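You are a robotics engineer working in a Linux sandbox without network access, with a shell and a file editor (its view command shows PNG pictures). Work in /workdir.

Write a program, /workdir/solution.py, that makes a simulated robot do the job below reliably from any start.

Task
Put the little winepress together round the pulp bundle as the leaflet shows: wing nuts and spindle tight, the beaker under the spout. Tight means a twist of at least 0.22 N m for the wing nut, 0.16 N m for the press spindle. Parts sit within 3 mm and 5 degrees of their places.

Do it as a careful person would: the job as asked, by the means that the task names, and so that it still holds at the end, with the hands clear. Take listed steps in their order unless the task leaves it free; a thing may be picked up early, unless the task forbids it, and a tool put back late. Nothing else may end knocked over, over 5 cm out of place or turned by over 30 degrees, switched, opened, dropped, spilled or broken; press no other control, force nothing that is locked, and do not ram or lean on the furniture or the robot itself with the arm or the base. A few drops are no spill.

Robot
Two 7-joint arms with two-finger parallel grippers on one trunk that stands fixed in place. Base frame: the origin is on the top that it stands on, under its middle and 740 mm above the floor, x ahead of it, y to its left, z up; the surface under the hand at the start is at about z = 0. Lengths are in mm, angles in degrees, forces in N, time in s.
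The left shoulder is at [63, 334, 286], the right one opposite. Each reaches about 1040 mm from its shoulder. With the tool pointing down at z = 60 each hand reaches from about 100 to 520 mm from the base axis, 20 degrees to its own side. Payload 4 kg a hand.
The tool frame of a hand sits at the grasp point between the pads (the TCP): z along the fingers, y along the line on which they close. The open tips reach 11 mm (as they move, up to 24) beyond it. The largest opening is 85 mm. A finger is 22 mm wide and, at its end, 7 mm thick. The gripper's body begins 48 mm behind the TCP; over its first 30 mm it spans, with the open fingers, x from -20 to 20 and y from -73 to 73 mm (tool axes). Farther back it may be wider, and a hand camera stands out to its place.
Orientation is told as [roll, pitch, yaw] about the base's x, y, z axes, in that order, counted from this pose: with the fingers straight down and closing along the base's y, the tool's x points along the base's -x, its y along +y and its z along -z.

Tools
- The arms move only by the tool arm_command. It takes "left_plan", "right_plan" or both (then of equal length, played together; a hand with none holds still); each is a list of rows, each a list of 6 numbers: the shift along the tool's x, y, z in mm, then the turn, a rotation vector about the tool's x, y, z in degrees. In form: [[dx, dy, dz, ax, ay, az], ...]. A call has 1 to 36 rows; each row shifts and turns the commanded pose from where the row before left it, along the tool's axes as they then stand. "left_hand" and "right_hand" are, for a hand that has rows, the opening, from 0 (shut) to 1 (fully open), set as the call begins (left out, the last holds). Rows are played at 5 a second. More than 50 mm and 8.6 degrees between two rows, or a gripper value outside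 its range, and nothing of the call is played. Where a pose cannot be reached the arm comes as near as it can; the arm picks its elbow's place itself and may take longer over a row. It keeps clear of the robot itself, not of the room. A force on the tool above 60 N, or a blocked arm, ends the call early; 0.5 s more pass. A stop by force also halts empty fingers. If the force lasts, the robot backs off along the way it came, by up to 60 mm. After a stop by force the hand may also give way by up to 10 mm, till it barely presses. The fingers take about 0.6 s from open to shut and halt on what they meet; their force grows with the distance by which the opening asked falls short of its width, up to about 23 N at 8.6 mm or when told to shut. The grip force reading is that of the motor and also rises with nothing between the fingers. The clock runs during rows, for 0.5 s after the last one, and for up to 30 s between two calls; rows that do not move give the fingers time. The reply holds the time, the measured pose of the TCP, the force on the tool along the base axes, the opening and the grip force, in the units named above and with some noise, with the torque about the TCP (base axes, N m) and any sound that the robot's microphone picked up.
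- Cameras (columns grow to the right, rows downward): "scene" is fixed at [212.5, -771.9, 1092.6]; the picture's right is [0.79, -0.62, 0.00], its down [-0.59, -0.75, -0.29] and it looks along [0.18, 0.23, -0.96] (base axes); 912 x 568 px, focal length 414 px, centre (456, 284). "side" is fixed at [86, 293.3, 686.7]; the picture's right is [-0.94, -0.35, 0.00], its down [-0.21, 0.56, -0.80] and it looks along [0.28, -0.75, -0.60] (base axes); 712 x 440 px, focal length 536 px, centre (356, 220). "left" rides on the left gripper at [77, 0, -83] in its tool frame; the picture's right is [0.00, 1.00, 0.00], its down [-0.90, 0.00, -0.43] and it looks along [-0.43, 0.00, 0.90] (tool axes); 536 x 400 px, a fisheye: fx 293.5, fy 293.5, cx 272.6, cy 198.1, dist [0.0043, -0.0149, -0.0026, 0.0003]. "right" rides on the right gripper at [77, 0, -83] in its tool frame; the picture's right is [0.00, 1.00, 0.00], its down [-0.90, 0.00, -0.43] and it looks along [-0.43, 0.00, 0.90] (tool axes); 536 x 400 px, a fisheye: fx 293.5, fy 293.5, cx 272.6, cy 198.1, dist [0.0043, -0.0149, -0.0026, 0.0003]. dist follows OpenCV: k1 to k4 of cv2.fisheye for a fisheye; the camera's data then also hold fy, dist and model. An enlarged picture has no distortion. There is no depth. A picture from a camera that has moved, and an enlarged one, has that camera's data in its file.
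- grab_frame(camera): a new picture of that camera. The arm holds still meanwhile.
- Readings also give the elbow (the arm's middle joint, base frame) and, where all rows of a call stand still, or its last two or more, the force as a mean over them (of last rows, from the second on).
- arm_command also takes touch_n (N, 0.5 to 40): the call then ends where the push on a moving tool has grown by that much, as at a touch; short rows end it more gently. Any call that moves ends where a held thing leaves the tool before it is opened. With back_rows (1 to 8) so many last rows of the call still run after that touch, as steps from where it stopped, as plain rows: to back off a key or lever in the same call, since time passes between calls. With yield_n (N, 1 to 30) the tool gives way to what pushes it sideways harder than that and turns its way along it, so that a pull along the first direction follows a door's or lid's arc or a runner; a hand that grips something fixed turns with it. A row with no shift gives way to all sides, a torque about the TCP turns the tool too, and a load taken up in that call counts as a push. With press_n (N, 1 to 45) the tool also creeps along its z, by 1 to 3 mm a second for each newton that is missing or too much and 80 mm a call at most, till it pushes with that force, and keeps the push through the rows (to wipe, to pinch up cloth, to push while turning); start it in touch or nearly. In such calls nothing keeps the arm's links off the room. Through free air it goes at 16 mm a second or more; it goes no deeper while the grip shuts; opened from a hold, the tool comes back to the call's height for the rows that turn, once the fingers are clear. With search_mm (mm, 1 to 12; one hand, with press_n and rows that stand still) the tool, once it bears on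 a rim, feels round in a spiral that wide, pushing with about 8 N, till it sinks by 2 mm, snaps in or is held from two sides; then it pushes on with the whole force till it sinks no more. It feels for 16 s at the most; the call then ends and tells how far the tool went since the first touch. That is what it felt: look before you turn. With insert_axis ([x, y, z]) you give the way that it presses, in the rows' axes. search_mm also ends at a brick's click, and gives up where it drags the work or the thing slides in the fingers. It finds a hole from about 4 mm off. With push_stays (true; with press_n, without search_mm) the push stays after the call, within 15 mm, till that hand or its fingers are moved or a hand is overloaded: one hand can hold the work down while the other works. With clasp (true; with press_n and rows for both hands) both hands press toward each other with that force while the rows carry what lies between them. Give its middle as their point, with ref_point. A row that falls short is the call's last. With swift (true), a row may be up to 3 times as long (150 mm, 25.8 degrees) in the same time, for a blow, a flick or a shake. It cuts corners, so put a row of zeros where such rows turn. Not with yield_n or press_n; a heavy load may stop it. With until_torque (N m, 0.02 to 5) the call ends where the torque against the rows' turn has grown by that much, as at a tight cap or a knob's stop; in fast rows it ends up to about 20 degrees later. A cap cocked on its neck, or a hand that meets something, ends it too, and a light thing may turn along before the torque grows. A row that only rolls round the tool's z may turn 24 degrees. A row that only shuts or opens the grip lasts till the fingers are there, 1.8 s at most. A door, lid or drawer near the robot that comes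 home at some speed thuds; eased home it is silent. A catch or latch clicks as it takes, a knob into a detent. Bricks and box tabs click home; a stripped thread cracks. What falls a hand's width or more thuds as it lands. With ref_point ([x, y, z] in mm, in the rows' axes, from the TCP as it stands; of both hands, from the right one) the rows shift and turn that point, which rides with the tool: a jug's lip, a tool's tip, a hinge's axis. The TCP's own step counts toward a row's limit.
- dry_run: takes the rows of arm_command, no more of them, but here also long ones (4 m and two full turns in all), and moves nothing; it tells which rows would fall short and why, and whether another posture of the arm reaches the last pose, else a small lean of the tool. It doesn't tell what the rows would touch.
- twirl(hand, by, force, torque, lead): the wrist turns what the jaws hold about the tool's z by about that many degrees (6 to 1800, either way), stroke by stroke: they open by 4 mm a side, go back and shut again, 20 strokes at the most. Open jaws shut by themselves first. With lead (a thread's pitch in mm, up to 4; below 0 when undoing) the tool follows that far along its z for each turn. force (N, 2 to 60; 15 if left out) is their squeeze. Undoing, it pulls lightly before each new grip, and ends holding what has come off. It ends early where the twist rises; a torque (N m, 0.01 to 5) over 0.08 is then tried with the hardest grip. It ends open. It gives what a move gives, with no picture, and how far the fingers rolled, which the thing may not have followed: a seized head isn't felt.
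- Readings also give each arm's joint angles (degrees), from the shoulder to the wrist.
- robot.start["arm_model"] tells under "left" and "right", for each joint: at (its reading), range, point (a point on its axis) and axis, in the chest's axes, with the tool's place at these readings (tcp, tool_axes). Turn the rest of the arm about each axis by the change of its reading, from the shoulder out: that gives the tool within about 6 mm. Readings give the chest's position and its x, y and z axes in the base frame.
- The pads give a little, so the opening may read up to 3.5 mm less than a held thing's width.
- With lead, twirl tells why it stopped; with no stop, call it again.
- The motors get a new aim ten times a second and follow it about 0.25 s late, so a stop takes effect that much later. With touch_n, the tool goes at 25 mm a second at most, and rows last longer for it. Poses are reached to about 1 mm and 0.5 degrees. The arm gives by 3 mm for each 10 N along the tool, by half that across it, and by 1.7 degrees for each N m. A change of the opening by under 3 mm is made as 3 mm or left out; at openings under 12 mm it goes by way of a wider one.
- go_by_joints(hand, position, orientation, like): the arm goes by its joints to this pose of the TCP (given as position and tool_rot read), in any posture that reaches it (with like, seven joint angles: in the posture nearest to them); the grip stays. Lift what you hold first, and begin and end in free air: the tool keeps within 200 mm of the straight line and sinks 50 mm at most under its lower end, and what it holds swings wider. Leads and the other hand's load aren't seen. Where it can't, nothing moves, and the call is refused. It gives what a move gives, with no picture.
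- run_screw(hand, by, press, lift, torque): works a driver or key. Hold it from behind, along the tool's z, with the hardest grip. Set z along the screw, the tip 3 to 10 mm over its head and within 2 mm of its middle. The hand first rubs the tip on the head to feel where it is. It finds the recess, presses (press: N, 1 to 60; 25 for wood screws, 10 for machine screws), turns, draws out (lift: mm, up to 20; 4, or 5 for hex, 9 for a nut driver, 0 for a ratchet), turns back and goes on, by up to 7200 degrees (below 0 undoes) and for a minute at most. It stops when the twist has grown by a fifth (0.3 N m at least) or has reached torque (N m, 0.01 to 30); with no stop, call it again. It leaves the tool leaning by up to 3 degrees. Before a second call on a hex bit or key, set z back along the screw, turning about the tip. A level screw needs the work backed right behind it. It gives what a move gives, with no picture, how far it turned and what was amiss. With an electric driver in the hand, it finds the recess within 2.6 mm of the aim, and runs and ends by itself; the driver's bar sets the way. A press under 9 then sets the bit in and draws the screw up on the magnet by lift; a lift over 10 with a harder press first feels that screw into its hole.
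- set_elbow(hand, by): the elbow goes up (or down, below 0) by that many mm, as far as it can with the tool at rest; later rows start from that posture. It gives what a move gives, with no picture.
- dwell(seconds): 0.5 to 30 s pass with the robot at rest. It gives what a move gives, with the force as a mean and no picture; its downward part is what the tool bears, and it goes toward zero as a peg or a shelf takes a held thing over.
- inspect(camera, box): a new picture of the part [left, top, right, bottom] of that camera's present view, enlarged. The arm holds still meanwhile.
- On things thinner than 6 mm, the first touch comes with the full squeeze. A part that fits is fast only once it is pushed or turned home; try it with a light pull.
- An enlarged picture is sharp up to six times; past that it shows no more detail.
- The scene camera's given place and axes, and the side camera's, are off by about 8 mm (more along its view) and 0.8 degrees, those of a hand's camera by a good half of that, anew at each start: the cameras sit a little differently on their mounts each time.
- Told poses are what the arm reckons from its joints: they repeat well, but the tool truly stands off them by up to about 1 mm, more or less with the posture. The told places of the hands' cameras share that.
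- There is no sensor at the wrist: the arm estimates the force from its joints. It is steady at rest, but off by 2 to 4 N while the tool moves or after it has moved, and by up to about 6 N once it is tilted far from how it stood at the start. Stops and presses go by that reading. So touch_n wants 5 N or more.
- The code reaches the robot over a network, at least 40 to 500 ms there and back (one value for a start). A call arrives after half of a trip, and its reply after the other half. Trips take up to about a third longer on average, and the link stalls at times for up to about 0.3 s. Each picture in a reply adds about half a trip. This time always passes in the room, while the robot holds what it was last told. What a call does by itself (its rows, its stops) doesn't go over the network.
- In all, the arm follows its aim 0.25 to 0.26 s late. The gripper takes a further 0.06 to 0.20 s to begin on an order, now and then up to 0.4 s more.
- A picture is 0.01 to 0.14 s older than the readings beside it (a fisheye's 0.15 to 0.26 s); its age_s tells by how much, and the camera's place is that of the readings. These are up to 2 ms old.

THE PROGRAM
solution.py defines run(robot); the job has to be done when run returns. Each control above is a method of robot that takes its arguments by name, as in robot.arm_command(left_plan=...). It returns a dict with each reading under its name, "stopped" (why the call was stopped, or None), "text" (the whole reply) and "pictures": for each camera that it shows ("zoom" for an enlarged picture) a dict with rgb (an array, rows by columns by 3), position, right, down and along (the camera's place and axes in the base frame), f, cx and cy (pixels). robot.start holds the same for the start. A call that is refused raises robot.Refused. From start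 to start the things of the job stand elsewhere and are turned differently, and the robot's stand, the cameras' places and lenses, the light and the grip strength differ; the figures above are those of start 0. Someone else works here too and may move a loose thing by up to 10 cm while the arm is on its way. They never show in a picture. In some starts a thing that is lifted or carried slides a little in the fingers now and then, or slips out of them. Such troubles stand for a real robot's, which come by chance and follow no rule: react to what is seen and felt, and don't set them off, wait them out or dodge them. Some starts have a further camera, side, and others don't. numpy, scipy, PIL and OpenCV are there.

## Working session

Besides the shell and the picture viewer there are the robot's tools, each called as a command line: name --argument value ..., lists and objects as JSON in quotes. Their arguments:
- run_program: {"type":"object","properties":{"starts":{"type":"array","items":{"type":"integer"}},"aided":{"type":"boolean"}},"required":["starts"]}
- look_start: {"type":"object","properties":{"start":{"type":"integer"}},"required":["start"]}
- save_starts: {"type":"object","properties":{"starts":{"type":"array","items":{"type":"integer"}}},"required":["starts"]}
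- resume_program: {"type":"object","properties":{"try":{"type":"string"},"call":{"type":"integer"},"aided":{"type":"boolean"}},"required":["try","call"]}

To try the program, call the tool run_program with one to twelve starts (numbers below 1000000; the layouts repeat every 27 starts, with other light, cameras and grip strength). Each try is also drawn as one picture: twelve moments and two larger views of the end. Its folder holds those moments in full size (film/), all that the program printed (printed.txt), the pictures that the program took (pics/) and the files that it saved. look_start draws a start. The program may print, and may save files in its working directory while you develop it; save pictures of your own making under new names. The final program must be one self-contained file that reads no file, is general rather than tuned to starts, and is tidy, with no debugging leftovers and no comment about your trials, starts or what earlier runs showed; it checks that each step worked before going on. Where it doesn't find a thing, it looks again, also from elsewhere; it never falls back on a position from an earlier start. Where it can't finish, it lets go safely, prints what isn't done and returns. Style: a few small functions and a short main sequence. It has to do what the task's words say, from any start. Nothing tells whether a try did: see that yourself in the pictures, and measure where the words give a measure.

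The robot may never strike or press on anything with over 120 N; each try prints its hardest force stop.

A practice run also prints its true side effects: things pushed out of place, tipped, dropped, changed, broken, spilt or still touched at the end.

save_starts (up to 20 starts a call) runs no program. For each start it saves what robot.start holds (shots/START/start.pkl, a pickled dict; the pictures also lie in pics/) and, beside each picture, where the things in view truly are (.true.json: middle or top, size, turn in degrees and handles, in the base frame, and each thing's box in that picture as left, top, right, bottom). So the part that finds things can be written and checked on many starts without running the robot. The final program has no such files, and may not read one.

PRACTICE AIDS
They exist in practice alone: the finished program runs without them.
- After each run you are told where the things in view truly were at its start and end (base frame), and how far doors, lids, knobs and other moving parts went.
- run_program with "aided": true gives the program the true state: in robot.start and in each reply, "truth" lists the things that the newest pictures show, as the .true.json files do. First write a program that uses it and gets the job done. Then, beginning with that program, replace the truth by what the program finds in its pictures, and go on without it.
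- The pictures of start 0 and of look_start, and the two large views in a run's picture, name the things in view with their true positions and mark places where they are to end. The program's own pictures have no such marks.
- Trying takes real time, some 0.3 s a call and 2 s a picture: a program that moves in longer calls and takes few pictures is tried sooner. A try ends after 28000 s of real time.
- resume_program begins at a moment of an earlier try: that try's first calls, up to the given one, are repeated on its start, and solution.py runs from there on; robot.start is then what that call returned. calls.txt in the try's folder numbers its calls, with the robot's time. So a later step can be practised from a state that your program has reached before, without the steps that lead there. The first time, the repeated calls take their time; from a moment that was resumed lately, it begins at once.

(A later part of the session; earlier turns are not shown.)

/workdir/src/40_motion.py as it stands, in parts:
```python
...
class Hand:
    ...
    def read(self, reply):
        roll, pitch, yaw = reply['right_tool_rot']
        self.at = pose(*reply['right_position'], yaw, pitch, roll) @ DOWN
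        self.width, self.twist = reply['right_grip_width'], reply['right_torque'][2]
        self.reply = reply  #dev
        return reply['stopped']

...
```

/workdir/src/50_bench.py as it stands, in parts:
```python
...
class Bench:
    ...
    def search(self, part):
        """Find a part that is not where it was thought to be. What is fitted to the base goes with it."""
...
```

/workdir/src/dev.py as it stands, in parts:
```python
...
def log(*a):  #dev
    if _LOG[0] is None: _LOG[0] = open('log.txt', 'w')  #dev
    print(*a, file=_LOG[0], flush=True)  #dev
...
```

View /workdir/runs/026_start41/fit070.jpg

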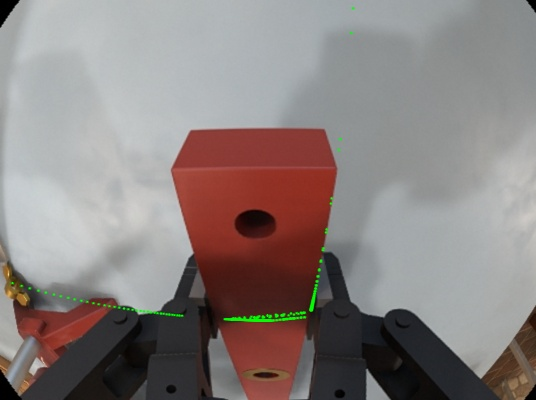

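resume_program --try "026_start41" --call 264

```text
start 41: the program ran to its end; ended at 454 s after 10 calls; force stops 0; side effects: jp beam is still touched; picture: runs/027_start41/film.png
truly, at the start (base frame, mm): winepress base middle [225.0, -89.0, 101.0], turned -170.0 degrees; oak stave middle [188.0, 248.0, 52.0], turned -97.0 degrees; oak stave middle [182.0, 196.0, 52.0], turned -97.0 degrees; oak stave middle [175.0, 145.0, 52.0], turned -97.0 degrees; oak stave middle [236.0, 242.0, 52.0], turned -97.0 degrees; oak stave middle [229.0, 191.0, 52.0], turned -97.0 degrees; oak stave middle [223.0, 139.0, 52.0], turned -97.0 degrees; oak stave middle [283.0, 236.0, 52.0], turned -97.0 degrees; oak stave middle [277.0, 185.0, 52.0], turned -97.0 degrees; oak stave middle [271.0, 133.0, 52.0], turned -97.0 degrees; tied pulp bundle middle [306.0, -355.0, 34.0], turned -94.0 degrees; steel hoop middle [423.0, 239.0, 10.0], turned 70.0 degrees; wooden follower middle [266.0, -515.0, 22.0], turned -85.0 degrees; crossbeam middle [607.0, -298.0, 9.0], turned 0.0 degrees; juice beaker middle [127.0, -503.0, 19.0], turned 59.0 degrees; wing nut middle [484.0, -63.0, 10.0], turned -4.0 degrees
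truly, at the end (base frame, mm): winepress base middle [224.0, -90.0, 101.0], turned -170.0 degrees; oak stave middle [202.0, -166.0, 106.0], turned 149.0 degrees; oak stave middle [203.0, -66.0, 106.0], turned -150.0 degrees; oak stave middle [178.0, -95.0, 106.0], turned -110.0 degrees; oak stave middle [177.0, -135.0, 106.0], turned -70.0 degrees; oak stave middle [275.0, -78.0, 105.0], turned -50.0 degrees; oak stave middle [274.0, -155.0, 105.0], turned -130.0 degrees; oak stave middle [290.0, -117.0, 105.0], turned -90.0 degrees; oak stave middle [240.0, -58.0, 105.0], turned 171.0 degrees; oak stave middle [239.0, -174.0, 105.0], turned -170.0 degrees; tied pulp bundle middle [232.0, -117.0, 106.0], turned -12.0 degrees; steel hoop middle [240.0, -115.0, 146.0], turned 65.0 degrees; wooden follower middle [234.0, -116.0, 136.0], turned -2.0 degrees; crossbeam middle [190.0, -119.0, 211.0], turned 10.0 degrees; juice beaker middle [127.0, -503.0, 19.0], turned 59.0 degrees; wing nut middle [484.0, -63.0, 10.0], turned -4.0 degrees
```

```bash
cd /workdir && cut -c1-300 runs/027_start41/log.txt; ls runs/027_start41/pics; python3 - <<'E'
import cv2,glob,numpy as np
fs=sorted(glob.glob('runs/027_start41/pics/*right.png'))[-3:]; gs=sorted(glob.glob('runs/027_start41/pics/*scene.png'))[-3:]
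a=np.hstack([cv2.imread(f) for f in fs]); 
b=np.hstack([cv2.resize(cv2.imread(f)[100:500,180:716],(536,400)) for f in gs])
cv2.imwrite('my/m.png',np.vstack([a,b]))
E
```

```text
[ 611.4 -296.    75.7    0.1   -0.3 -179.1]
[ 611.4 -296.    75.7    0.1   -0.3 -179.1]
[ 611.4 -296.   118.6    0.1   -0.3 -179.1]
[ 611.4 -296.   161.4    0.1   -0.3 -179.1]
[ 611.4 -296.   204.3    0.1   -0.3 -179.1]
[ 611.4 -296.   247.1    0.1   -0.3 -179.1]
[ 611.4 -296.   290.     0.1   -0.3 -179.1]
[ 611.4 -296.   290.     0.1   -0.3 -179.1]
[ 584.5 -260.5  290.     0.1   -0.3 -178.4]
[ 555.5 -228.6  290.     0.1   -0.3 -177.6]
[ 524.6 -200.4  290.     0.1   -0.2 -176.9]
[ 492.4 -176.   290.     0.1   -0.2 -176.1]
[ 459.2 -155.5  290.     0.    -0.2 -175.4]
[ 425.3 -138.8  290.     0.    -0.2 -174.6]
[ 391.1 -125.9  290.     0.    -0.1 -173.9]
[ 357.  -116.8  290.     0.    -0.1 -173.2]
[ 323.3 -111.4  290.     0.    -0.1 -172.4]
[ 290.5 -109.7  290.     0.    -0.1 -171.7]
[ 258.8 -111.3  290.     0.    -0.  -170.9]
[ 228.5 -116.3  290.     0.    -0.  -170.2]
[ 228.5 -116.3  290.     0.    -0.  -170.2]
[ 228.5 -116.3  267.2    0.    -0.  -170.2]
[ 228.5 -116.3  244.3    0.    -0.  -170.2]
   t 452.1 21  [ 230.5 -112.1  283.9   -0.5    1.9 -169.7] err [  2.7  -3.8 -16.8   0.5   1.9  -0.5] F [3.7, 1.8, 37.7] Tz 0.49 w 34.6 J [22, -3, -29, 114, -1, 67, -40] 
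time: 452.1
left_position: [149.1, 679.8, 449.2]
left_tool_rot: [0.1, 0.1, 100.0]
left_force: [-1.1, -0.8, 0.4]
left_torque: [0.07, -0.28, -0.07]
left_grip_width: 85.3
left_grip_force: 0.0
left_joint angles: [-34.2, 8.3, 51.2, 74.0, -6.5, 100.7, 163.9]
left_elbow: [110.1, 373.0, 701.0]
right_position: [230.5, -112.1, 283.9]
right_tool_rot: [-0.5, 1.9, -169.7]
right_force: [3.7, 1.8, 37.7]
right_torque: [-0.31, -0.23, 0.49]
right_grip_width: 34.6
right_grip_force: 35.2
right_joint angles: [21.9, -3.2, -28.6, 113.8, -0.8, 67.3, -39.9]
right_elbow: [37.0, -345.9, 706.1]
right joints allow a turn about the tool's z of: [130.0, -210.0]
chest position: [-0.2, -0.0, 285.7]
chest axes: [[1.0, 0.0, 0.0003], [0.0, 1.0, -0.0002], [-0.0003, 0.0002, 1.0]]
   t 453.7 1 {'touch_n': 8} [ 229.1 -112.1  285.    -0.3    2.4 -169.4] err [  1.3  -4.  -40.7   0.3   2.4  -0.8] F [-1.1, 2.2, 4.3] Tz 0.06 w 33.8 J [22, -4, -29, 114, 0, 67, -40] stopped in row 1 (right hand): the force on the tool changed by as much as was asked; the commanded pose now lies on th
305_right.json
305_right.png
306_right.json
306_right.png
307_scene.json
307_scene.png
309_right.json
309_right.png
310_scene.json
310_scene.png
312_right.json
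312_right.png
313_scene.json
313_scene.png
```

View /workdir/my/m.png

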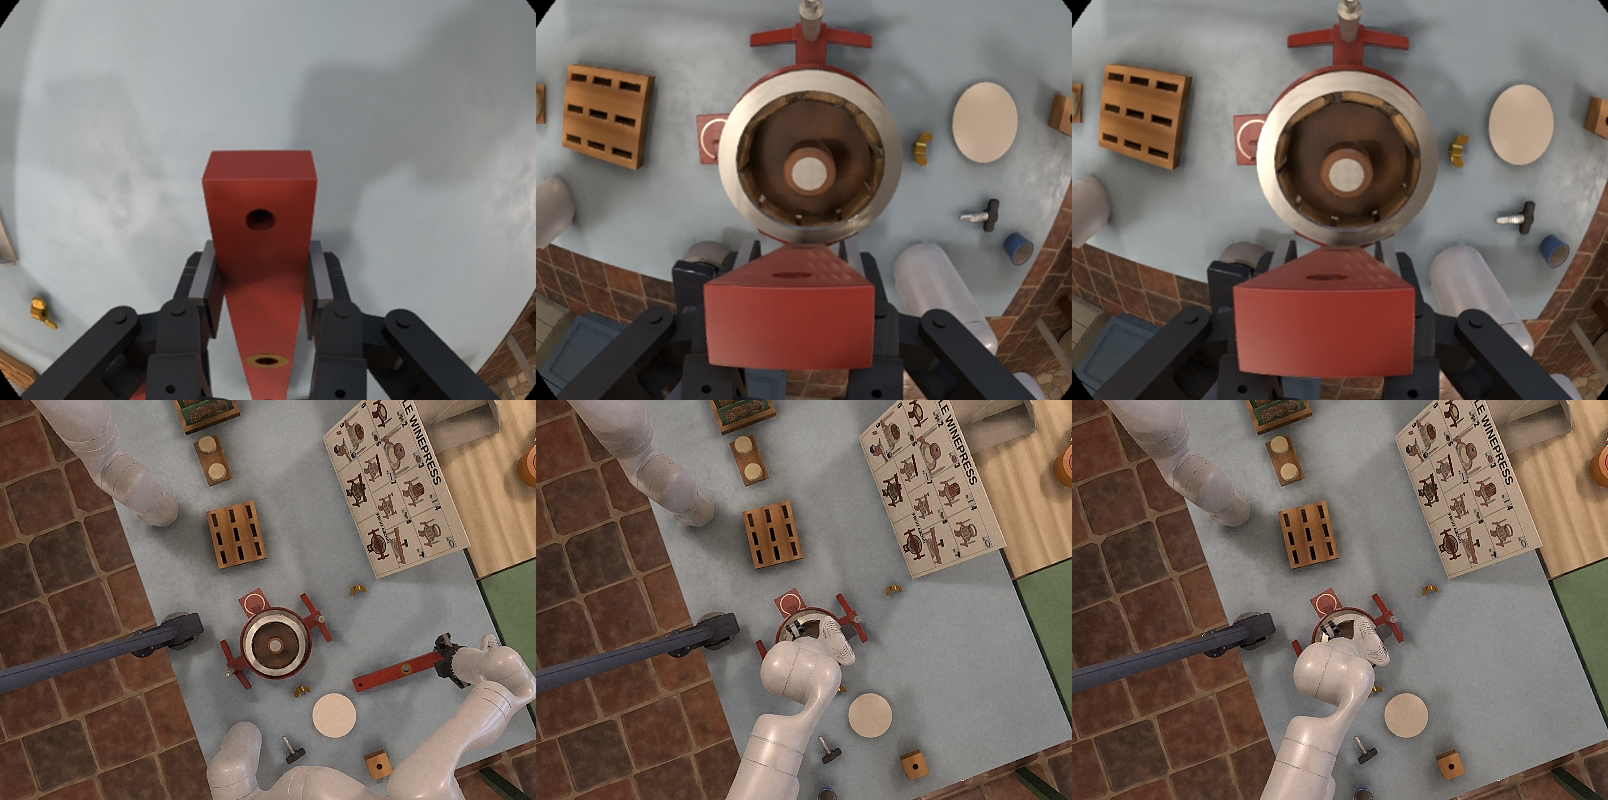

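View /workdir/runs/026_start41/fit069.jpg

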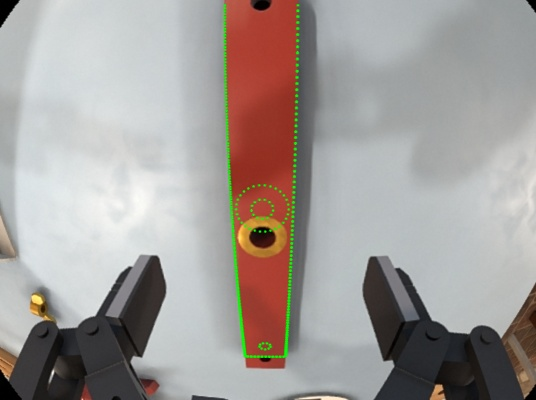

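```bash
cd /workdir && grep -n -B3 -A1 'left the tool\|slipped' runs/02[46]_start*/log.txt | grep -v 'travel\|fit' | sed 's/runs\///; s/log.txt//; s/err \[[^]]*\]//; s/J \[[^]]*\]//; s/  */ /g' | cut -c1-200 | head -70
```

```text
024_start41/-545-holds 0.15 0.16
024_start41/-546-hold nut 0.15 moved [ 3. 0.2 1.7 -1.4 2.6 0.8]
024_start41/:548:TROUBLE the nut has slipped
--
024_start41/-551-holds 0.15 0.17
024_start41/-552-hold nut 0.17 moved [-1.2 0.7 6.2 -1.2 -6.8 0.5]
024_start41/:554:TROUBLE the nut has slipped
--
024_start41/-557-holds 0.16 0.15
024_start41/-558-hold nut 0.16 moved [ 3.2 0.2 1.4 -0.8 2.2 0.9]
024_start41/:560:TROUBLE the nut has slipped
--
024_start41/-563-holds 0.16 0.22
024_start41/-564-hold nut 0.22 moved [-0.1 0.6 -0.4 0.3 14.6 0.1]
024_start41/:566:TROUBLE the nut has slipped
--
024_start41/-569-holds 0.16 0.21
024_start41/-570-hold nut 0.21 moved [-0.1 0.5 -0.5 0.3 14.6 -0.1]
024_start41/:572:TROUBLE the nut has slipped
--
024_start41/-575-holds 0.16 0.16
024_start41/-576-hold nut 0.16 moved [ 2.3 0.1 2.6 -1.6 3.1 1.1]
024_start41/:578:TROUBLE the nut has slipped
--
024_start41/-581-holds 0.13 0.17
024_start41/-582-hold nut 0.17 moved [ 0.6 0.1 3.9 1.5 -6.6 -1.7]
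024_start41/:584:TROUBLE the nut has slipped
--
024_start41/-587-holds 0.16 0.18
024_start41/-588-hold nut 0.18 moved [ 1.5 -0. 2.9 1.2 -7.1 -1.5]
024_start41/:590:TROUBLE the nut has slipped
024_start41/:591:GAVE UP the nut has slipped
--
026_start40/-500-grip nut stop 2.92 [ 434.8 -732.1 25.5 0. -35. -88.2] 46
026_start40/-501- t 595.0 3 {'right_hand': 0.7764705882352941} [ 434. -731.4 80.4 0. -35. -88.2] F [3.3, 2.5, 0.2] Tz -0.29 w 66.3 
026_start40/-502- t 598.1 6 {'touch_n': 10} [ 434.1 -731.8 25.8 0. -35. -88.2] F [2.3, 2.5, 1.9] Tz -0.31 w 66.3 
026_start40/:503: t 600.0 1 {'right_hand': 0.0} [ 433.8 -732.7 26.1 0.2 -35.3 -88.3] F [3.1, 1.8, 3.2] Tz -0.47 w 17.9 stopped in row 1 (right hand): the held thing left the tool; the commanded pose i
026_start40/-504- t 602.2 1 {'right_hand': 0.7764705882352941} [ 434. -732.2 26. 0.3 -35.2 -88.2] F [3.7, 2.2, 0.8] Tz -0.46 w 65.9 
--
026_start40/-927- t 1378.8 1 {'right_hand': 0.0} [ 168.5 -420.9 53.6 0.1 -30.1 135. ] F [1.9, -3.0, 4.3] Tz -0.15 w 6.2 
026_start40/-928- t 1381.0 6 [ 168.6 -421.3 103.7 0. -29.9 135. ] F [1.9, -1.6, -0.6] Tz -0.31 w 6.2 
026_start40/:930: t 1383.6 8 [ 229.9 -417.8 118.1 0.3 -27.9 108.7] F [0.3, -2.5, 0.7] Tz -0.24 w 0.0 stopped in row 5 (right hand): the held thing left the tool; the commanded pose is now the measured
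026_start40/:931:TROUBLE stopped in row 5 (right hand): the held thing left the tool; the commanded pose is now the measured one
026_start40/-932-grip beaker direct 0.97 [ 230. -418.3 117.1 -0. -30. 108.8] 3
--
026_start41/-117- t 82.1 3 {'right_hand': 0.4764705882352941} [ 307.1 -353.1 126.5 0.2 -10.1 -134.9] F [1.3, 2.9, 2.6] Tz -0.14 w 40.0 
026_start41/-118- t 85.1 6 {'touch_n': 10} [ 306.5 -353.7 71.5 0.1 -10.1 -134.9] F [0.5, 3.8, 2.3] Tz -0.06 w 40.0 
026_start41/-119- t 86.3 1 {'right_hand': 0.0} [ 306.6 -353.8 71.6 0.2 -10.1 -134.9] F [0.5, 3.7, 2.8] Tz -0.05 w 20.5 
026_start41/:120: t 88.7 8 [ 306.9 -353.6 140.3 -0.1 -10.1 -134.7] F [2.4, 2.3, 2.3] Tz -0.13 w 0.0 stopped in row 8 (right hand): the held thing left the tool; the commanded pose is now the measured 
026_start41/:121:TROUBLE the bundle has slipped out
026_start41/-122-grip bundle direct 0.07 [ 306.6 -354.1 139.7 0. -5. -134.8] 20.5
--
026_start41/-722-TROUBLE the press does not show where it stood
026_start41/-724- t 783.5 1 [ 158.2 -696.5 400. 0.2 14.9 15. ] F [2.3, 3.2, -1.9] Tz 0.08 w 33.8 stops so far: 1, the hardest at 63 N
026_start41/:725: t 795.5 0 joints [ 598.5 -350.7 404.5 0.1 1.1 -29. ] F [0.6, 1.8, 0.5] Tz -0.04 w 0.0 heard: thud | stops so far: 1, the hardest at 63 N | stopped (right hand): the held thing left t
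--
026_start44/-455- t 457.8 1 {'right_hand': 0.0} [ 598.1 -710.8 24.5 -0.2 0.2 99.4] F [3.1, -0.1, 1.6] Tz -0.03 w 33.9 
026_start44/-456- t 459.8 7 [ 598.1 -711. 74.8 -0.1 0.1 99.5] F [0.2, 1.3, -5.1] Tz -0.2 w 33.9 
026_start44/:458: t 462.0 14 [ 593.2 -702.3 162.7 -0.4 -0. 99.1] F [0.9, 0.0, 0.4] Tz -0.06 w 0.0 stopped in row 5 (right hand): the held thing left the tool; the commanded pose is now the measured on
026_start44/:459:TROUBLE stopped in row 5 (right hand): the held thing left the tool; the commanded pose is now the measured one
026_start44/-460-grip beam direct 0.09 [ 593.1 -702.6 162.6 0. -0. 98.9] 34
--
026_start44/-591- t 611.7 1 {'right_hand': 0.0} [ 595.8 -709.7 29. 0.1 0. 124.2] F [1.4, 0.3, 2.0] Tz 0.11 w 18.8 
026_start44/-592- t 613.5 6 [ 596.2 -710. 79.4 0.1 0. 124.2] F [0.7, 0.3, -1.4] Tz 0.0 w 18.8 
026_start44/:594: t 615.7 25 [ 572.5 -693.4 233.3 0.1 0.1 124.2] F [0.8, -0.4, 0.0] Tz -0.03 w 0.0 stopped in row 6 (right hand): the held thing left the tool; the commanded pose is now the measured o
026_start44/:595:TROUBLE stopped in row 6 (right hand): the held thing left the tool; the commanded pose is now the measured one
026_start44/-596-grip nut direct 0.0 [ 573.3 -693.2 234. 0. 0. 124.5] 18.8
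```

```bash
cd /workdir && sed -n '/STATE beam0/,/STATE nut0/p' runs/026_start39/log.txt | grep -v 'travel\|candidate\| 400\.\|399\.' | sed 's/err \[[^]]*\]//; s/J \[[^]]*\]//; s/  */ /g' | cut -c1-170 | head -40; sed -n '/STATE beam0/,$p' runs/026_start50/log.txt | sed 's/err \[[^]]*\]//; s/  */ /g' | cut -c1-330 | head -12
```

```text
STATE beam0 t 508.1
grip nut stop 2.63 [ 128.8 -737.5 23. 0. -45. 130.2] 46
 t 514.9 16 {'right_hand': 1.0} [ 126.9 -735.5 74.9 -0.1 -45.2 129.8] F [0.3, -0.7, -0.4] Tz 0.24 w 85.1 
 t 517.2 7 [ 127.6 -735.7 295. 0.6 -44.4 129.8] F [0.3, -0.8, -1.8] Tz 0.11 w 85.1 right hand out of reach, approached as far as the arm can: row 6 (row 6: joint 6 at its
 t 522.6 10 {'right_hand': 1.0} [ 128.7 -737.1 77.1 0.2 -45.1 129.9] F [0.0, -1.3, 0.0] Tz 0.13 w 85.1 
locate nut 0.38 [ 118. -722.1 11. 90.3 0.5 39.7] moved [ 2.2 3.2 1.8 0.3 -0.5 -9.3]
 -> fit077
grip nut stop 2.55 [ 131.1 -737.9 26.5 -0. -45. 129.7] 46
 t 525.4 3 {'right_hand': 0.7764705882352941} [ 131. -738.4 82.4 0.2 -45. 129.9] F [-0.4, -0.5, -1.1] Tz -0.07 w 66.4 
 t 528.4 6 {'touch_n': 10} [ 130.9 -738.3 27.6 0.2 -45. 129.9] F [1.0, -0.9, 0.2] Tz 0.31 w 66.4 
 t 529.7 1 {'right_hand': 0.0} [ 131.2 -738.5 27.8 0.2 -44.9 129.9] F [1.0, -1.2, -0.1] Tz 0.29 w 0.0 
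 t 531.4 1 {'right_hand': 0.7764705882352941} [ 131.2 -738.4 27.7 0.2 -44.9 129.9] F [1.1, -1.2, -0.1] Tz 0.29 w 65.9 
 t 532.7 3 [ 131.3 -738.2 82. 0.2 -44.8 129.9] F [0.2, -1.8, -2.2] Tz 0.03 w 65.9 
TROUBLE the fingers missed the nut
grip nut stop 2.55 [ 131.1 -737.9 26.5 -0. -45. 129.7] 46
 t 535.5 3 {'right_hand': 1.0} [ 131.2 -737.9 81.2 0.2 -44.9 129.9] F [0.4, -2.0, -1.7] Tz 0.15 w 85.1 
locate nut 0.02 [ 112.2 -713.1 12.1 90.4 10. 43.6] moved [ 1.3 1.1 -10.7 -0.3 3.8 -9.5]
 -> fit078
SEARCH nut
found nut [ 158.3 -642.4 9.7 93.5 -20.3 90.5]
grip nut stop 5.31 [ 177.2 -641.9 25.5 0. -30. -179.5] 46
 t 569.1 27 {'right_hand': 1.0} [ 177.1 -641.4 80.2 -0.2 -30. -179.5] F [0.7, -0.6, 0.0] Tz 0.27 w 85.1 
locate nut 0.4 [ 160.3 -643. 9.7 90.3 -18.4 91.5] moved [-0.6 0.3 2. -2.8 0.9 -2. ]
 -> fit079
grip nut stop 3.95 [ 179.2 -642.5 26.3 0. -30. -178.5] 46
 t 572.0 3 {'right_hand': 0.7764705882352941} [ 179.1 -643.2 81.9 0.2 -30. -178.3] F [0.8, 0.8, -0.6] Tz 0.42 w 65.9 
 t 575.0 6 {'touch_n': 10} [ 179. -642.8 26.8 0.1 -30.1 -178.3] F [1.0, -1.3, -0.2] Tz 0.24 w 65.9 
 t 576.7 1 {'right_hand': 0.0} [ 179.3 -642.9 26.5 0.2 -30. -178.3] F [1.0, -1.2, 0.0] Tz 0.19 w 0.0 
 t 578.2 1 {'right_hand': 0.7764705882352941} [ 179.4 -643. 26.6 0.2 -30. -178.3] F [1.0, -1.1, -0.2] Tz 0.19 w 65.9 
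 t 579.6 3 [ 179.6 -642.6 82.1 0.3 -29.9 -178.4] F [1.1, -1.3, -1.4] Tz 0.05 w 65.9 
TROUBLE the fingers missed the nut
grip nut stop 3.95 [ 179.2 -642.5 26.3 0. -30. -178.5] 46
 t 582.5 3 {'right_hand': 1.0} [ 179.4 -642.6 81.6 0.2 -30. -178.3] F [1.0, -1.1, -1.2] Tz 0.07 w 84.8 
locate nut 0.06 [ 150.5 -647.4 12.8 90.4 -30.6 94.7] moved [-2.9 4.2 -9.9 1.3 2.9 12.2]
 -> fit080
SEARCH nut
found nut [ 134.9 -630.2 -1.5 -1. 1.1 166.9]
grip nut direct 0.23 [ 137. -630.8 26.7 0. -10. 166.9] 18.8
 t 616.0 26 {'right_hand': 1.0} [ 137.1 -630.7 81.6 0.1 -10.1 166.7] F [1.0, -0.7, 0.8] Tz 0.03 w 84.8 
locate nut 0.45 [ 136.7 -630.9 1.5 -0.6 1. 168.6] moved [-2. 0.1 3. 0.4 -0. 1.7]
STATE beam0 t 511.4
grip nut stop 3.82 [ 381.1 -702.4 23.7 0. -45. -1. ] 46
 travel [ 381.1 -702.4 78.7 0. -45. -1. ] cost inf 15 top 251.0
 t 514.9 3 [ 368.4 -484.2 380.3 -0.2 -0.1 89.5] F [1.3, 0.4, -1.0] Tz -0.04 w 85.1 J [5, 4, 34, 90, -2, 87, -61] 
 t 519.2 0 joints [ 381.2 -702.1 399.8 0. 0.1 -1. ] F [0.3, 1.0, 0.5] Tz -0.02 w 85.1 J [-48, 25, 3, 57, -1, 98, -131] 
 travel [ 381.1 -702.4 78.7 0. -45. -1. ] cost inf 10 top 400.0
TROUBLE the arm has no way there
grip nut stop 3.64 [ 381.1 -702.4 23.7 0. -45. -1. ] 46
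 travel [ 381.1 -702.4 78.7 0. -45. -1. ] cost inf 10 top 400.0
 t 521.1 1 [ 381.3 -702.4 399.8 0. 0.1 -1. ] F [0.2, 1.0, 0.4] Tz -0.02 w 85.1 J [-48, 25, 3, 57, -1, 98, -131] 
 t 521.9 0 joints [ 381.3 -702.4 399.8 0. 0.1 -1. ] F [0.3, 1.0, 0.6] Tz -0.02 w 85.1 J [-48, 25, 3, 57, -1, 98, -131] 
 travel [ 381.1 -702.4 78.7 0. -45. -1. ] cost inf 10 top 400.0
```

```bash
cd /workdir && python3 - <<'E'
import re,glob
for d in sorted(glob.glob('runs/026_start*')):
    L=open(d+'/log.txt').read().split('\n')
    for i,l in enumerate(L):
        if l.startswith('locate nut') and L[i+2].startswith('grip nut') and L[i+2].rstrip().endswith(' 46'):
            g=next((m for m in L[i+3:i+7] if "'right_hand': 0.0}" in m),None)
            if not g: continue
            h=next((m for m in L[i+3:i+16] if m.startswith(('hold','TROUBLE'))),'')
            p=next((m for m in L[i+3:i+24] if m.startswith(('locate'))),'')
            print(d[-2:],re.sub(r'\s+',' ',l[11:].split('moved')[0]+L[i+1][-6:]+' T'+g.split('[')[1].split(']')[0]+' w'+re.search(r' w (\S+)',g)[1]+' '+h[:70]+' | '+p[11:].split('moved')[0]))
E
python3 - <<'E'
import cv2,numpy as np
fs=['39/fit077','39/fit079']
import glob
cv2.imwrite('/workdir/my/m.png',np.hstack([cv2.resize(cv2.imread(f'/workdir/runs/026_start{f}.jpg'),(500,500)) for f in fs]))
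E
```

```text
39 0.38 [ 118. -722.1 11. 90.3 0.5 39.7] fit077 T 131.2 -738.5 27.8 0.2 -44.9 129.9 w0.0 TROUBLE the fingers missed the nut | 0.02 [ 112.2 -713.1 12.1 90.4 10. 43.6] 
39 0.4 [ 160.3 -643. 9.7 90.3 -18.4 91.5] fit079 T 179.3 -642.9 26.5 0.2 -30. -178.3 w0.0 TROUBLE the fingers missed the nut | 0.06 [ 150.5 -647.4 12.8 90.4 -30.6 94.7] 
39 0.48 [ 587.2 -456. 10.3 92.6 -0.7 -135.9] fit086 T 576.9 -446.1 24.1 -0.2 -0. 134. w46.1 hold nut 0.44 moved [ 0. 1.1 -0.5 -0.4 0.3 -0.5] | 0.4 [ 191.8 -899.5 10.3 90.8 18.2 151.2] 
39 0.4 [ 191.8 -899.5 10.3 90.8 18.2 151.2] fit088 T 202.2 -881.7 25.8 0.1 -44.9 -118.7 w4.8 TROUBLE the fingers missed the nut | 0.15 [ 188.4 -910.2 12.1 91.7 1.4 154.8] 
40 0.39 [ 137. -547.4 11.3 91.8 1.8 178.3] fit072 T 137.2 -534.7 27.3 0.4 -15. 88.2 w46.0 hold nut 0.41 moved [ 0.8 -0.1 -0.5 -1.2 -1.7 0.3] | 0.32 [ 435.3 -751.7 8.8 89.3 -17.3 -178.2] 
40 0.32 [ 435.3 -751.7 8.8 89.3 -17.3 -178.2] fit074 T 433.8 -732.7 26.1 0.2 -35.3 -88.3 w17.9 TROUBLE the fingers missed the nut | 0.07 [ 440.6 -751.5 7.8 89.7 -6.9 -174.2] 
40 0.39 [ 416.7 -767. 0.4 -0.3 0. 163.4] fit076 T 416.8 -766.8 29.3 0.1 -0. 73.5 w46.0 hold nut 0.41 moved [ 0.4 -0.2 -0.1 0.1 -0.3 0.5] | 0.48 [ 225.6 -827.1 1.6 -0.8 -0.1 149.4] 
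40 0.36 [ 513.1 -658.8 8.2 88.7 0.2 50. ] fit084 T 526.5 -670.3 25.5 -0.2 -25.3 140. w46.0 hold nut 0.41 moved [ 1.7 -0. -2.4 1.2 -1.7 0. ] | 0.47 [ 523.3 -665.5 2.8 -0. 0.5 150.3] 
41 0.41 [ 247. -252.2 10.3 90.3 -0.8 4.5] fit090 T 248.2 -272.7 25.9 0.1 -44.6 94.5 w46.1 hold nut 0.48 moved [ 0.6 -0.2 -0.4 0.6 -1.3 -0.6] | 0.51 [423.2 240. 2.5 0.1 -0.7 61.9] 
42 0.34 [ 213.6 -644.3 9. 88.9 0. -109.4] fit077 T 196.4 -638.3 25.8 -0.4 -29.8 -19.3 w46.0 hold nut 0.43 moved [ 1.1 -0.1 -2. 0.9 -1.5 -0.2] | 0.45 [ 228. -911.7 2. 0.3 0.2 89.6] 
42 0.4 [ 532.4 -743.6 10.9 89.6 0.1 -39.9] fit084 T 519.6 -759. 26.9 0.4 -45.1 50. w46.0 hold nut 0.5 moved [ 0.7 0.2 0.3 0.7 0.7 -1. ] | 0.48 [ 435.1 -839. 2.7 0.2 -0.5 -62.8] 
43 0.46 [ 550.2 -377.3 8.3 89.3 0.7 -15. ] fit092 T 546.3 -396.5 25.5 -0.1 -35. 74.9 w46.1 hold nut 0.46 moved [-0.3 -1.2 -1.5 1.6 -1.6 -0.4] | 0.48 [452.1 72. 0.3 -0.4 -0.8 28.4] 
43 0.44 [ 517.8 -553.4 8.6 92.9 0.6 -124.7] fit099 T 504.9 -544.9 22.8 0. -0.3 145.3 w46.1 hold nut 0.43 moved [-0.4 0.3 -1.2 -0.5 -1.6 0. ] | 0.37 [ 195.8 -765. 9.4 90.1 -16.4 151. ] 
43 0.37 [ 195.8 -765. 9.4 90.1 -16.4 151. ] fit101 T 206.9 -747.5 24.8 0.2 -44.9 -119.5 w45.1 hold nut 0.42 moved [-0.6 1.1 -0.2 0.6 -0.6 0.2] | 0.49 [450.9 72.2 0.3 0.5 0.1 59.5] 
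44 0.32 [ 332. -725.3 8.8 87.3 -2.3 68.8] fit074 T 350.2 -732.3 25.7 -0.1 -39.8 158.9 w46.1 hold nut 0.48 moved [ 1. 0. -3.3 -1.5 -3.4 -0.3] | 0.46 [ 599.2 -711.2 2.9 -0.3 0.7 119.9] 
44 0.3 [ 480.8 -682.1 9.9 89.4 3.5 118.4] fit081 T 499.2 -672.3 25.7 -0.3 -44.8 -151.2 w45.5 hold nut 0.44 moved [ 0.2 0.3 -1.9 -0.8 2.8 -1.7] | 0.45 [ 596.6 -709.5 3. -0.3 0.1 124.5] 
44 0.39 [ 494.5 -752.4 9.9 89.9 -16.6 -48.9] fit085 T 479.6 -765.1 26.5 -0.1 -34.7 41.1 w45.2 hold nut 0.47 moved [ 1.4 0.1 -1.6 0.1 -0.9 0.5] | 0.5 [ 596.8 -711.3 2.2 -0.2 -1. 3.2] 
45 0.45 [ 171.5 -555.4 10.2 89.4 -0.5 -47.5] fit072 T 157.3 -568.5 27. -0. -35. 42.3 w46.0 hold nut 0.53 moved [ 0.2 0.6 -0.2 -1.1 -1.2 0.1] | 0.51 [ 515.1 -731.2 3.3 -0. 0.8 150.4] 
45 0.44 [ 160.2 -647.2 10. 91.1 -0.3 4.8] fit079 T 162.1 -667.8 25.1 -0.1 -44.7 94.7 w46.0 hold nut 0.51 moved [ 0.5 0.5 -0.9 -0.3 -0.5 0.9] | 0.52 [ 514.4 -732.4 2.7 0.6 0.9 149.9] 
46 0.41 [ 91.6 -831.2 9.3 89.2 0.9 19.5] fit072 T 98. -849.1 26.1 -0.1 -35. 109.4 w46.1 hold nut 0.45 moved [ 1.5 0.7 -1.3 0.3 -1.8 0.6] | 0.43 [ 255.1 -899.9 2.5 0.4 0.4 118.4] 
46 0.38 [ 579.8 -588.1 9.1 89.1 -0.1 -150.6] fit079 T 570. -569.7 25.9 0.1 -40. -60.5 w46.1 hold nut 0.45 moved [ 0.8 1.3 -1.2 -0.6 -1.5 0.7] | 0.43 [ 256.4 -901.1 2.3 -0.2 0.6 118.8] 
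47 0.37 [ 79. -619.8 11. 93.2 1.2 162.4] fit087 T 83.3 -607.5 25.8 -0.1 -10. 72.4 w45.8 hold nut 0.4 moved [-0.1 -1.1 -1.6 -0.6 -2.5 0.7] | 0.38 [ 164. -933.7 10.1 90.6 -17. 149.1] 
47 0.38 [ 164. -933.7 10.1 90.6 -17. 149.1] fit089 T 174.1 -916.1 25.2 0.2 -45. -121.1 w45.1 hold nut 0.42 moved [ 1.3 -1.2 -1.5 -0.2 -0.9 -0.4] | 0.45 [ 549.8 -738.3 2.6 1.1 1.5 150.2] 
47 0.39 [ 524.5 -917.9 7.3 89.5 -0.3 4.9] fit096 T 526.9 -930.1 23.8 -0. 15.2 94.9 w45.8 hold nut 0.4 moved [-0.7 -2.2 -1.4 1.3 -0.2 -0.8] | 0.35 [ 177.3 -913.5 8.3 88.6 -16.4 -60.5] 
47 0.35 [ 177.3 -913.5 8.3 88.6 -16.4 -60.5] fit098 T 160.1 -922.7 24.2 0.2 -40.2 29.4 w45.1 hold nut 0.4 moved [ 0.5 -0.3 -2.6 -0. -2.1 -1. ] | 0.46 [ 544.7 -736.1 2.7 0.4 -0.5 -29.5] 
48 0.29 [ 147.3 -645.1 8.4 89.7 -0.7 101.8] fit073 T 166.5 -641.4 24.9 -0.2 -29.9 -167.8 w45.6 hold nut 0.41 moved [ 0.9 0.2 -3.1 -1.8 -1. -1.6] | 0.4 [ 139.6 -929.5 2. 1.2 -0.2 89.6] 
48 0.37 [ 491.7 -523. 9.6 89.8 0.1 86.3] fit082 T 511.7 -523.6 26.6 0. -35.1 176.4 w46.0 hold nut 0.44 moved [-0.8 -0.7 -0.6 0.4 -1.2 -0.1] | 0.46 [ 136.8 -929.5 2.2 0.7 -0.1 -90.5] 
49 0.36 [ 97.1 -631.9 9.6 90.9 0.4 -1.6] fit100 T 96.9 -652.9 24.9 0.2 -45.2 88.3 w46.0 hold nut 0.47 moved [ 0.9 0.9 -2.4 0.4 -0.3 0.7] | 0.47 [ 465.1 -830.6 2.5 0.1 -0.8 -28.5] 
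49 0.4 [ 616.8 -727.6 6.7 89.8 4. -48. ] fit107 T 602.4 -740.9 23.6 0.3 45.1 -137.8 w45.6 hold nut 0.3 moved [ 1.6 1.3 -3.9 -0.1 0. -0.3] | 0.46 [ 462.3 -828.1 2.4 0.1 -0.4 -57.5] 
```

View /workdir/my/m.png

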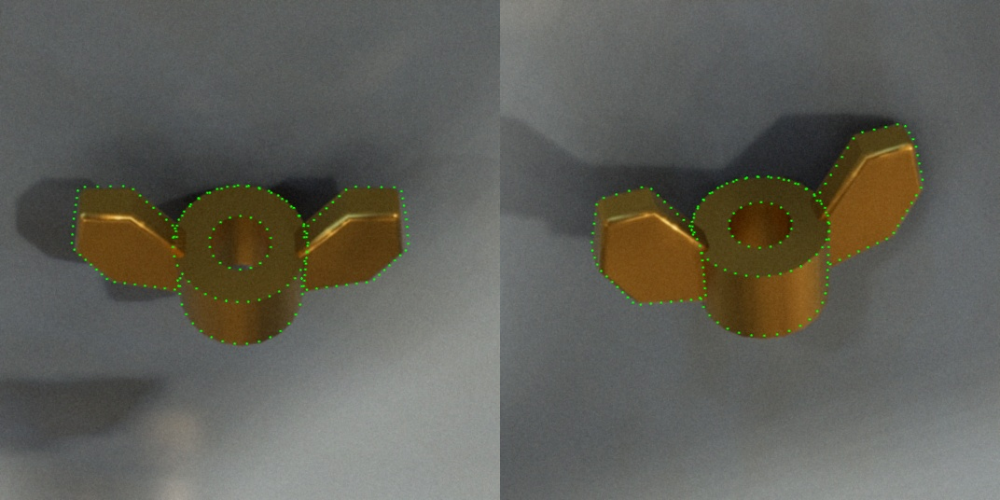

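```bash
cd /workdir && python3 an.py 026 44 48 49 | cut -c1-520; grep -n 'locate nut\|^press\|^offset\|^put\|fit[0-9]' runs/026_start44/log.txt | tail -44 | head -34 | sed 's/  */ /g' | paste -sd' ' | sed 's/[0-9]*: -> //g' | fold -w 3000
```

```text
026_start44 
  bundle0@102: L0.27 H0.28 put0.8 L0.28 off [-0.4 0. 2. ] 0.3
  stave2@203: L0.57 H0.55 [2.4 0.2 3.9 0.5 -0.0 -0.3] put1.1 L0.46 off [-0.2 -0.8 1.6] 0.6
  stave3@235: L0.44 H0.6 P0.4[1.9, -2.7, 0.1] put0.9 L0.55 off [0.5 0. 0.3] 0.1
  stave5@295: L0.53 H0.55 [-5.5 0.7 1.4 -0.9 -1.5 -0.4] put0.2 L0.55 off [0.1 0.2 0.3] 0.2
  hoop0@419: L0.57 H0.52 put-6.6 L0.59 off [0.6 0.7 0.3] 0.1
  beam0@518: L0.7 {left the tool; the commanded pose is now the measu} <stopped in row 5 (right hand): the held thing left the tool;@462> L0.17 SEARCH found[597 -718 -2 0 0 98] L0.7 H0.59 put28.2 FEEL(it sank and bears agai) put-1.5 L0.62 off [0.9 2.5 -1.3] 0.4
  nut0@576: stop L0.32 H0.48 put3.4 L0.46 H0.39 put6.7 FEEL(it sank and bears agai) put1.9 L0.44 off [1.4 -0.3 2.8] 0.2
  END: stop L0.3 H0.44 put1.6 L0.45 {left the tool; the commanded pose is now the measu} <stopped in row 6 (right hand): the held thing left the tool;@615> L0.05 SEARCH found[492 -754 7 91 -6 -49] stop L0.39 H0.47 put2.2 L0.5 H0.43 P0.4[4.3, -0.3, 0.3] put5.8 FEEL(it sank and bears agai) put-1.2 L0.22 <the nut sits badly@711> L0.2 SEARCH <the nut is not to be seen@759> L0.2 SEARCH <the nut is not to be seen@818> L0.2 SEARCH <the nut is not to be seen@876> L0.18 SEARCH <the nut is not to be seen@936> <UP the nut is 
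026_start48 
  bundle0@98: L0.25 H0.23 [-1.9 0.1 -0.4 0.7 1.1 -6.8] put0.2 L0.27 off [0. 0.3 0.2] 1.3
  stave8@381: L0.5 H0.48 put16.8 FEEL() put-1.0 L0.49 off [-0.1 0.2 0. ] 0.4
  hoop0@410: L0.49 H0.47 [-6.0 -0.7 0.8 -0.1 -0.2 0.4] put-6.9 L0.53 off [1.1 -1.4 -0. ] 0.1
  beam0@468: L0.64 H0.48 put29.0 FEEL(it sank and bears agai) put-0.8 L0.59 off [0.5 2. -1.4] 0.2
  nut0@539: stop L0.29 H0.41 put1.4 L0.4 H0.38 put5.8 FEEL() put5.9 H0.38 put1.5 L0.44 off [0.5 0.5 0.5] 1.0
  spindle0@914: stop L0.3 H0.33 [-0.8 -1.0 -4.5 0.7 3.0 -0.4] put-1.3 L0.41 H0.34 put0.9 L0.39 off [0.4 1.5 -0.8] 2.3
  END: L0.39 H0.42 [11.6 -0.1 9.5 1.0 28.9 -7.9] put-5.0 L0.15 <the beaker sits badly@1084> stop <the beaker lies where it cannot be gripped@1084> stop <the beaker lies where it cannot be gripped@1084> stop <the beaker lies where it cannot be gripped@1084> stop <the beaker lies where it cannot be gripped@1084> stop <the beaker lies where it cannot be gripped@1084> stop <the beaker lies where it cannot be gripped@1084> stop <the beaker lies where it cannot be gripped@1084> <UP the beaker lies where it cannot be grip
026_start49 
  bundle0@155: L0.26 H0.27 [2.5 0.1 3.7 -0.3 -6.8 0.2] put-2.7 L0.25 off [-0.4 -3.6 0.2] 1.2 <the bundle sits badly@97> L0.25 H0.25 [2.6 -0.1 4.1 0.0 -6.3 -0.1] put-2.8 L0.25 off [-0.1 -3.2 1.7] 1.0 <the bundle sits badly@116> L0.26 H0.27 [0.7 1.2 4.4 -0.1 -3.9 0.5] put0.7 L0.23 off [-2.2 -1.5 0.4] 1.5 <the bundle sits badly@136> L0.24 H0.23 put0.5 L0.27 off [1.3 0.4 1.5] 1.1
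  stave0@209: L0.63 H0.57 put17.5 FEEL() put14.5 H0.54 put-0.9 L0.53 off [-0.1 0.3 0.1] 0.2
  stave6@464: L0.54 H0.52 put15.8 FEEL() put13.5 H0.53 put15.6 FEEL() put13.3 <the stave does not go into its place@428> H0.43 put-3.1 L0.53 H0.5 put-0.5 L0.46 off [-0.1 -0.2 0.1] 0.3
  hoop0@572: L0.54 H0.52 put-0.5 L0.58 off [2.2 -0.5 -0. ] 0.2 <the hoop sits badly@553> L0.58 H0.52 put-5.9 L0.57 off [0.5 0. 0.1] 0.2
  beam0@631: L0.7 H0.55 put28.2 FEEL(it sank and bears agai) put-0.9 L0.6 off [0.5 -0.1 -1. ] 0.4
  nut0@687: stop L0.36 H0.47 put1.8 L0.47 H0.35 P0.35[2.3, -1.0, 0.2] put6.0 FEEL(it sank and bears agai) put1.2 L0.4 off [1.3 -0. 1.7] 0.6
  nut1@743: stop L0.4 H0.3 [1.6 1.3 -3.9 -0.1 0.0 -0.3] put2.4 L0.46 H0.35 [-2.7 1.2 2.8 0.4 -4.2 -1.8] put3.8 FEEL(it sank and bears agai) put-1.4 L0.45 off [-0.1 -0.4 2.4] 0.4
  tightnut1@1022: L0.44 str12 pr0.48 L0.4 P0.39[-0.4, 2.7, -0.1] off [-0.8 0.4 2.1] 0.7
  spindle0@1048: L0.28 H0.27 P0.34[3.5, -1.6, 0.2] put1.2 L0.38 off [-0.7 -2.3 -1.6] 2.1
  tightspindle0@1187: L0.37 str12 pr0.54 L0.46 P0.43[-2.9, 0.4, -0.2] off [1.2 -0.5 0.6] 2.2
  beaker0@1321: L0.44 <the arm has no way there@1211> H0.39 put-2.6 L0.45 <the arm has no way there@1243> H0.39 put-2.5 L0.45 <the arm has no way there@1274> H0.39 put-2.6 L0.46 H0.36 put-0.2 L0.49 off [-1. -0.5 1.4] 1.1
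fit074 fit075 530:put short by [ 2.2 0.7 -2.7 -0.1 0.1 0. ] 3.4 536:locate nut 0.46 [ 599.2 -711.2 2.9 -0.3 0.7 119.9] moved [-0.6 -1. 2.9 -0.3 0.7 -0.1] fit076 fit077 547:press 0.42 moved [-0.2 -1. -0. 0. 0. -0.2] fit078 551:put short by [ 0.1 0. -6.7 -0.3 0.2 -0.3] 6.7 554:put short by [ 0.7 -0.6 -1.9 -0.2 1. -0.1] 1.9 558:locate nut 0.44 [ 361.9 -574.6 200.4 0. 0.2 115.9] moved [-0.7 -1.1 2.8 0.1 0.2 0.3] fit079 560:press 0.44 moved [-0.1 -0.2 -0. 0. 0. 0. ] fit080 562:offset nut [ 1.4 -0.3 2.8] 0.2 567:locate nut 0.3 [ 480.8 -682.1 9.9 89.4 3.5 118.4] moved [-0.9 5. -2.5 -0.9 5.5 1.9] fit081 fit082 580:put short by [ 1.1 0.8 -1.1 -0.1 -0. -0.1] 1.6 586:locate nut 0.45 [ 596.6 -709.5 3. -0.3 0.1 124.5] moved [ 2.2 0.4 3. -0.3 0.1 4.5] fit083 602:locate nut 0.05 [ 575.8 -676.5 208.4 -0.4 0. 132.1] moved [ 12.4 -11.5 1.1 -0.1 -0.2 7.6] fit084 625:locate nut 0.39 [ 494.5 -752.4 9.9 89.9 -16.6 -48.9] moved [ 0.2 2.6 -2.8 -1. 0.6 10.2] fit085 fit086 638:put short by [ 1.9 0.4 -1.2 -0.2 -0.1 -0.1] 2.2 644:locate nut 0.5 [ 596.8 -711.3 2.2 -0.2 -1. 3.2] moved [-1.2 -0.2 2.2 -0.2 -1. 3.2] fit087 fit088 655:press 0.4 moved [ 4.3 -0.3 0. -0. 0. 0.3] fit089 659:put short by [-0.7 -0.3 -5.8 0.3 -0.1 0.1] 5.8 662:put short by [ 1.2 -0.8 1.2 -0.3 0.5 0.1] -1.2
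```

```bash
cd /workdir && sed -n '650,672p' runs/026_start44/log.txt | sed 's/J \[[^]]*\]//; s/  */ /g' | cut -c1-200; python3 - <<'E'
import cv2,numpy as np
fs=['44/fit079','44/fit087','44/fit088','44/fit089','44/fit090','44/fit091']
ims=[cv2.resize(cv2.imread(f'/workdir/runs/026_start{f}.jpg'),(500,500)) for f in fs]
cv2.imwrite('/workdir/my/m.png',np.vstack([np.hstack(ims[:3]),np.hstack(ims[3:])]))
E
```

```text
 t 687.8 7 [ 596.3 -710.8 78.7 -0.2 -0.3 -176.8] err [-0.3 -0.3 0.3 0.2 -0.1 -0.1] F [0.6, -0.3, -1.3] Tz -0.12 w 18.8 
 travel [ 379.7 -324.4 248.5 -0.3 -1.3 -139.5] cost 25 25 top 350.0
 t 693.9 25 [ 379.6 -324.2 247.6 -0.2 -1.3 -139.5] err [ 0.1 -0.3 0.8 -0.1 0. 0. ] F [0.3, -0.2, 0.7] Tz 0.14 w 18.8 
hold nut 0.43 moved [ 0.9 -0.4 -0.1 0.1 0.2 0.3]
 -> fit088
press 0.4 moved [ 4.3 -0.3 0. -0. 0. 0.3]
 -> fit089
 t 695.7 2 [ 378.3 -330. 248.5 -0.6 -1.5 -139. ] err [0.1 0.3 0.7 0.2 0. 0.2] F [0.4, 0.6, -0.2] Tz 0.03 w 18.8 
 t 697.5 3 {'touch_n': 8} [ 377.4 -329.7 229.2 -0.6 -1.6 -139. ] err [ -0.7 -0.6 -10. 0.2 -0.1 0.2] F [0.9, 0.7, 0.1] Tz 0.04 w 18.8 stopped in row 3 (right hand): the force on the tool changed by as 
put short by [-0.7 -0.3 -5.8 0.3 -0.1 0.1] 5.8
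 t 707.4 1 {'press_n': 8, 'search_mm': 6, 'insert_axis': [0.026760330451034292, 0.007233462528276427, 0.999615707026456]} [ 378.3 -328.2 222.2 0. -1. -139. ] err [ 1.4 -1. 7. -0.4 0.5 0.2] F [1.3, -0.
FEEL stopped in row 1 (right hand): it sank and bears again, or is held from two sides; the commanded pose is now the measured one | stopped in row 1 (right hand): it sank and bears again, or is held 
put short by [ 1.2 -0.8 1.2 -0.3 0.5 0.1] -1.2
 t 708.6 1 {'right_hand': 0.3623529411764706} [ 378.3 -328.2 222.2 0. -1. -139. ] err [-0. 0. 0. 0. -0. 0.] F [1.0, 0.0, 0.5] Tz 0.13 w 31.3 
 t 709.9 3 [ 377.5 -328.1 277.8 0. -1. -139. ] err [-0.5 -0.6 -0.6 0. -0. 0. ] F [1.1, -0.6, -1.5] Tz -0.25 w 31.3 
 t 711.2 1 {'right_hand': 1.0} [ 377.7 -328. 277.3 0. -1. -139. ] err [-0.3 -0.5 -0.1 0. -0. 0. ] F [1.1, -0.3, -1.5] Tz -0.22 w 85.3 
locate nut 0.22 [ 376.5 -328.2 197. 0.5 -2.7 38.2] moved [-0.8 2.1 -0.6 0.5 -2.7 -2.7]
 -> fit090
TROUBLE the nut sits badly
grip nut direct 0.0 [ 378.4 -329.3 224.3 0. -0. -139.1] 18.8
 travel [ 378.4 -329.3 279.3 0. -0. -139.1] cost 3 3 top 279.0
 t 713.2 3 {'right_hand': 1.0} [ 378. -329.6 279.2 -0.1 0.1 -139. ] err [-0.5 -0. 0.1 0.1 0.1 -0.1] F [1.1, 0.3, -1.1] Tz -0.14 w 85.3 
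locate nut 0.2 [ 376.8 -328.5 197.1 0.7 -1.9 36.5] moved [-0.7 1.6 -0.5 0.6 -1.9 -4.4]
```

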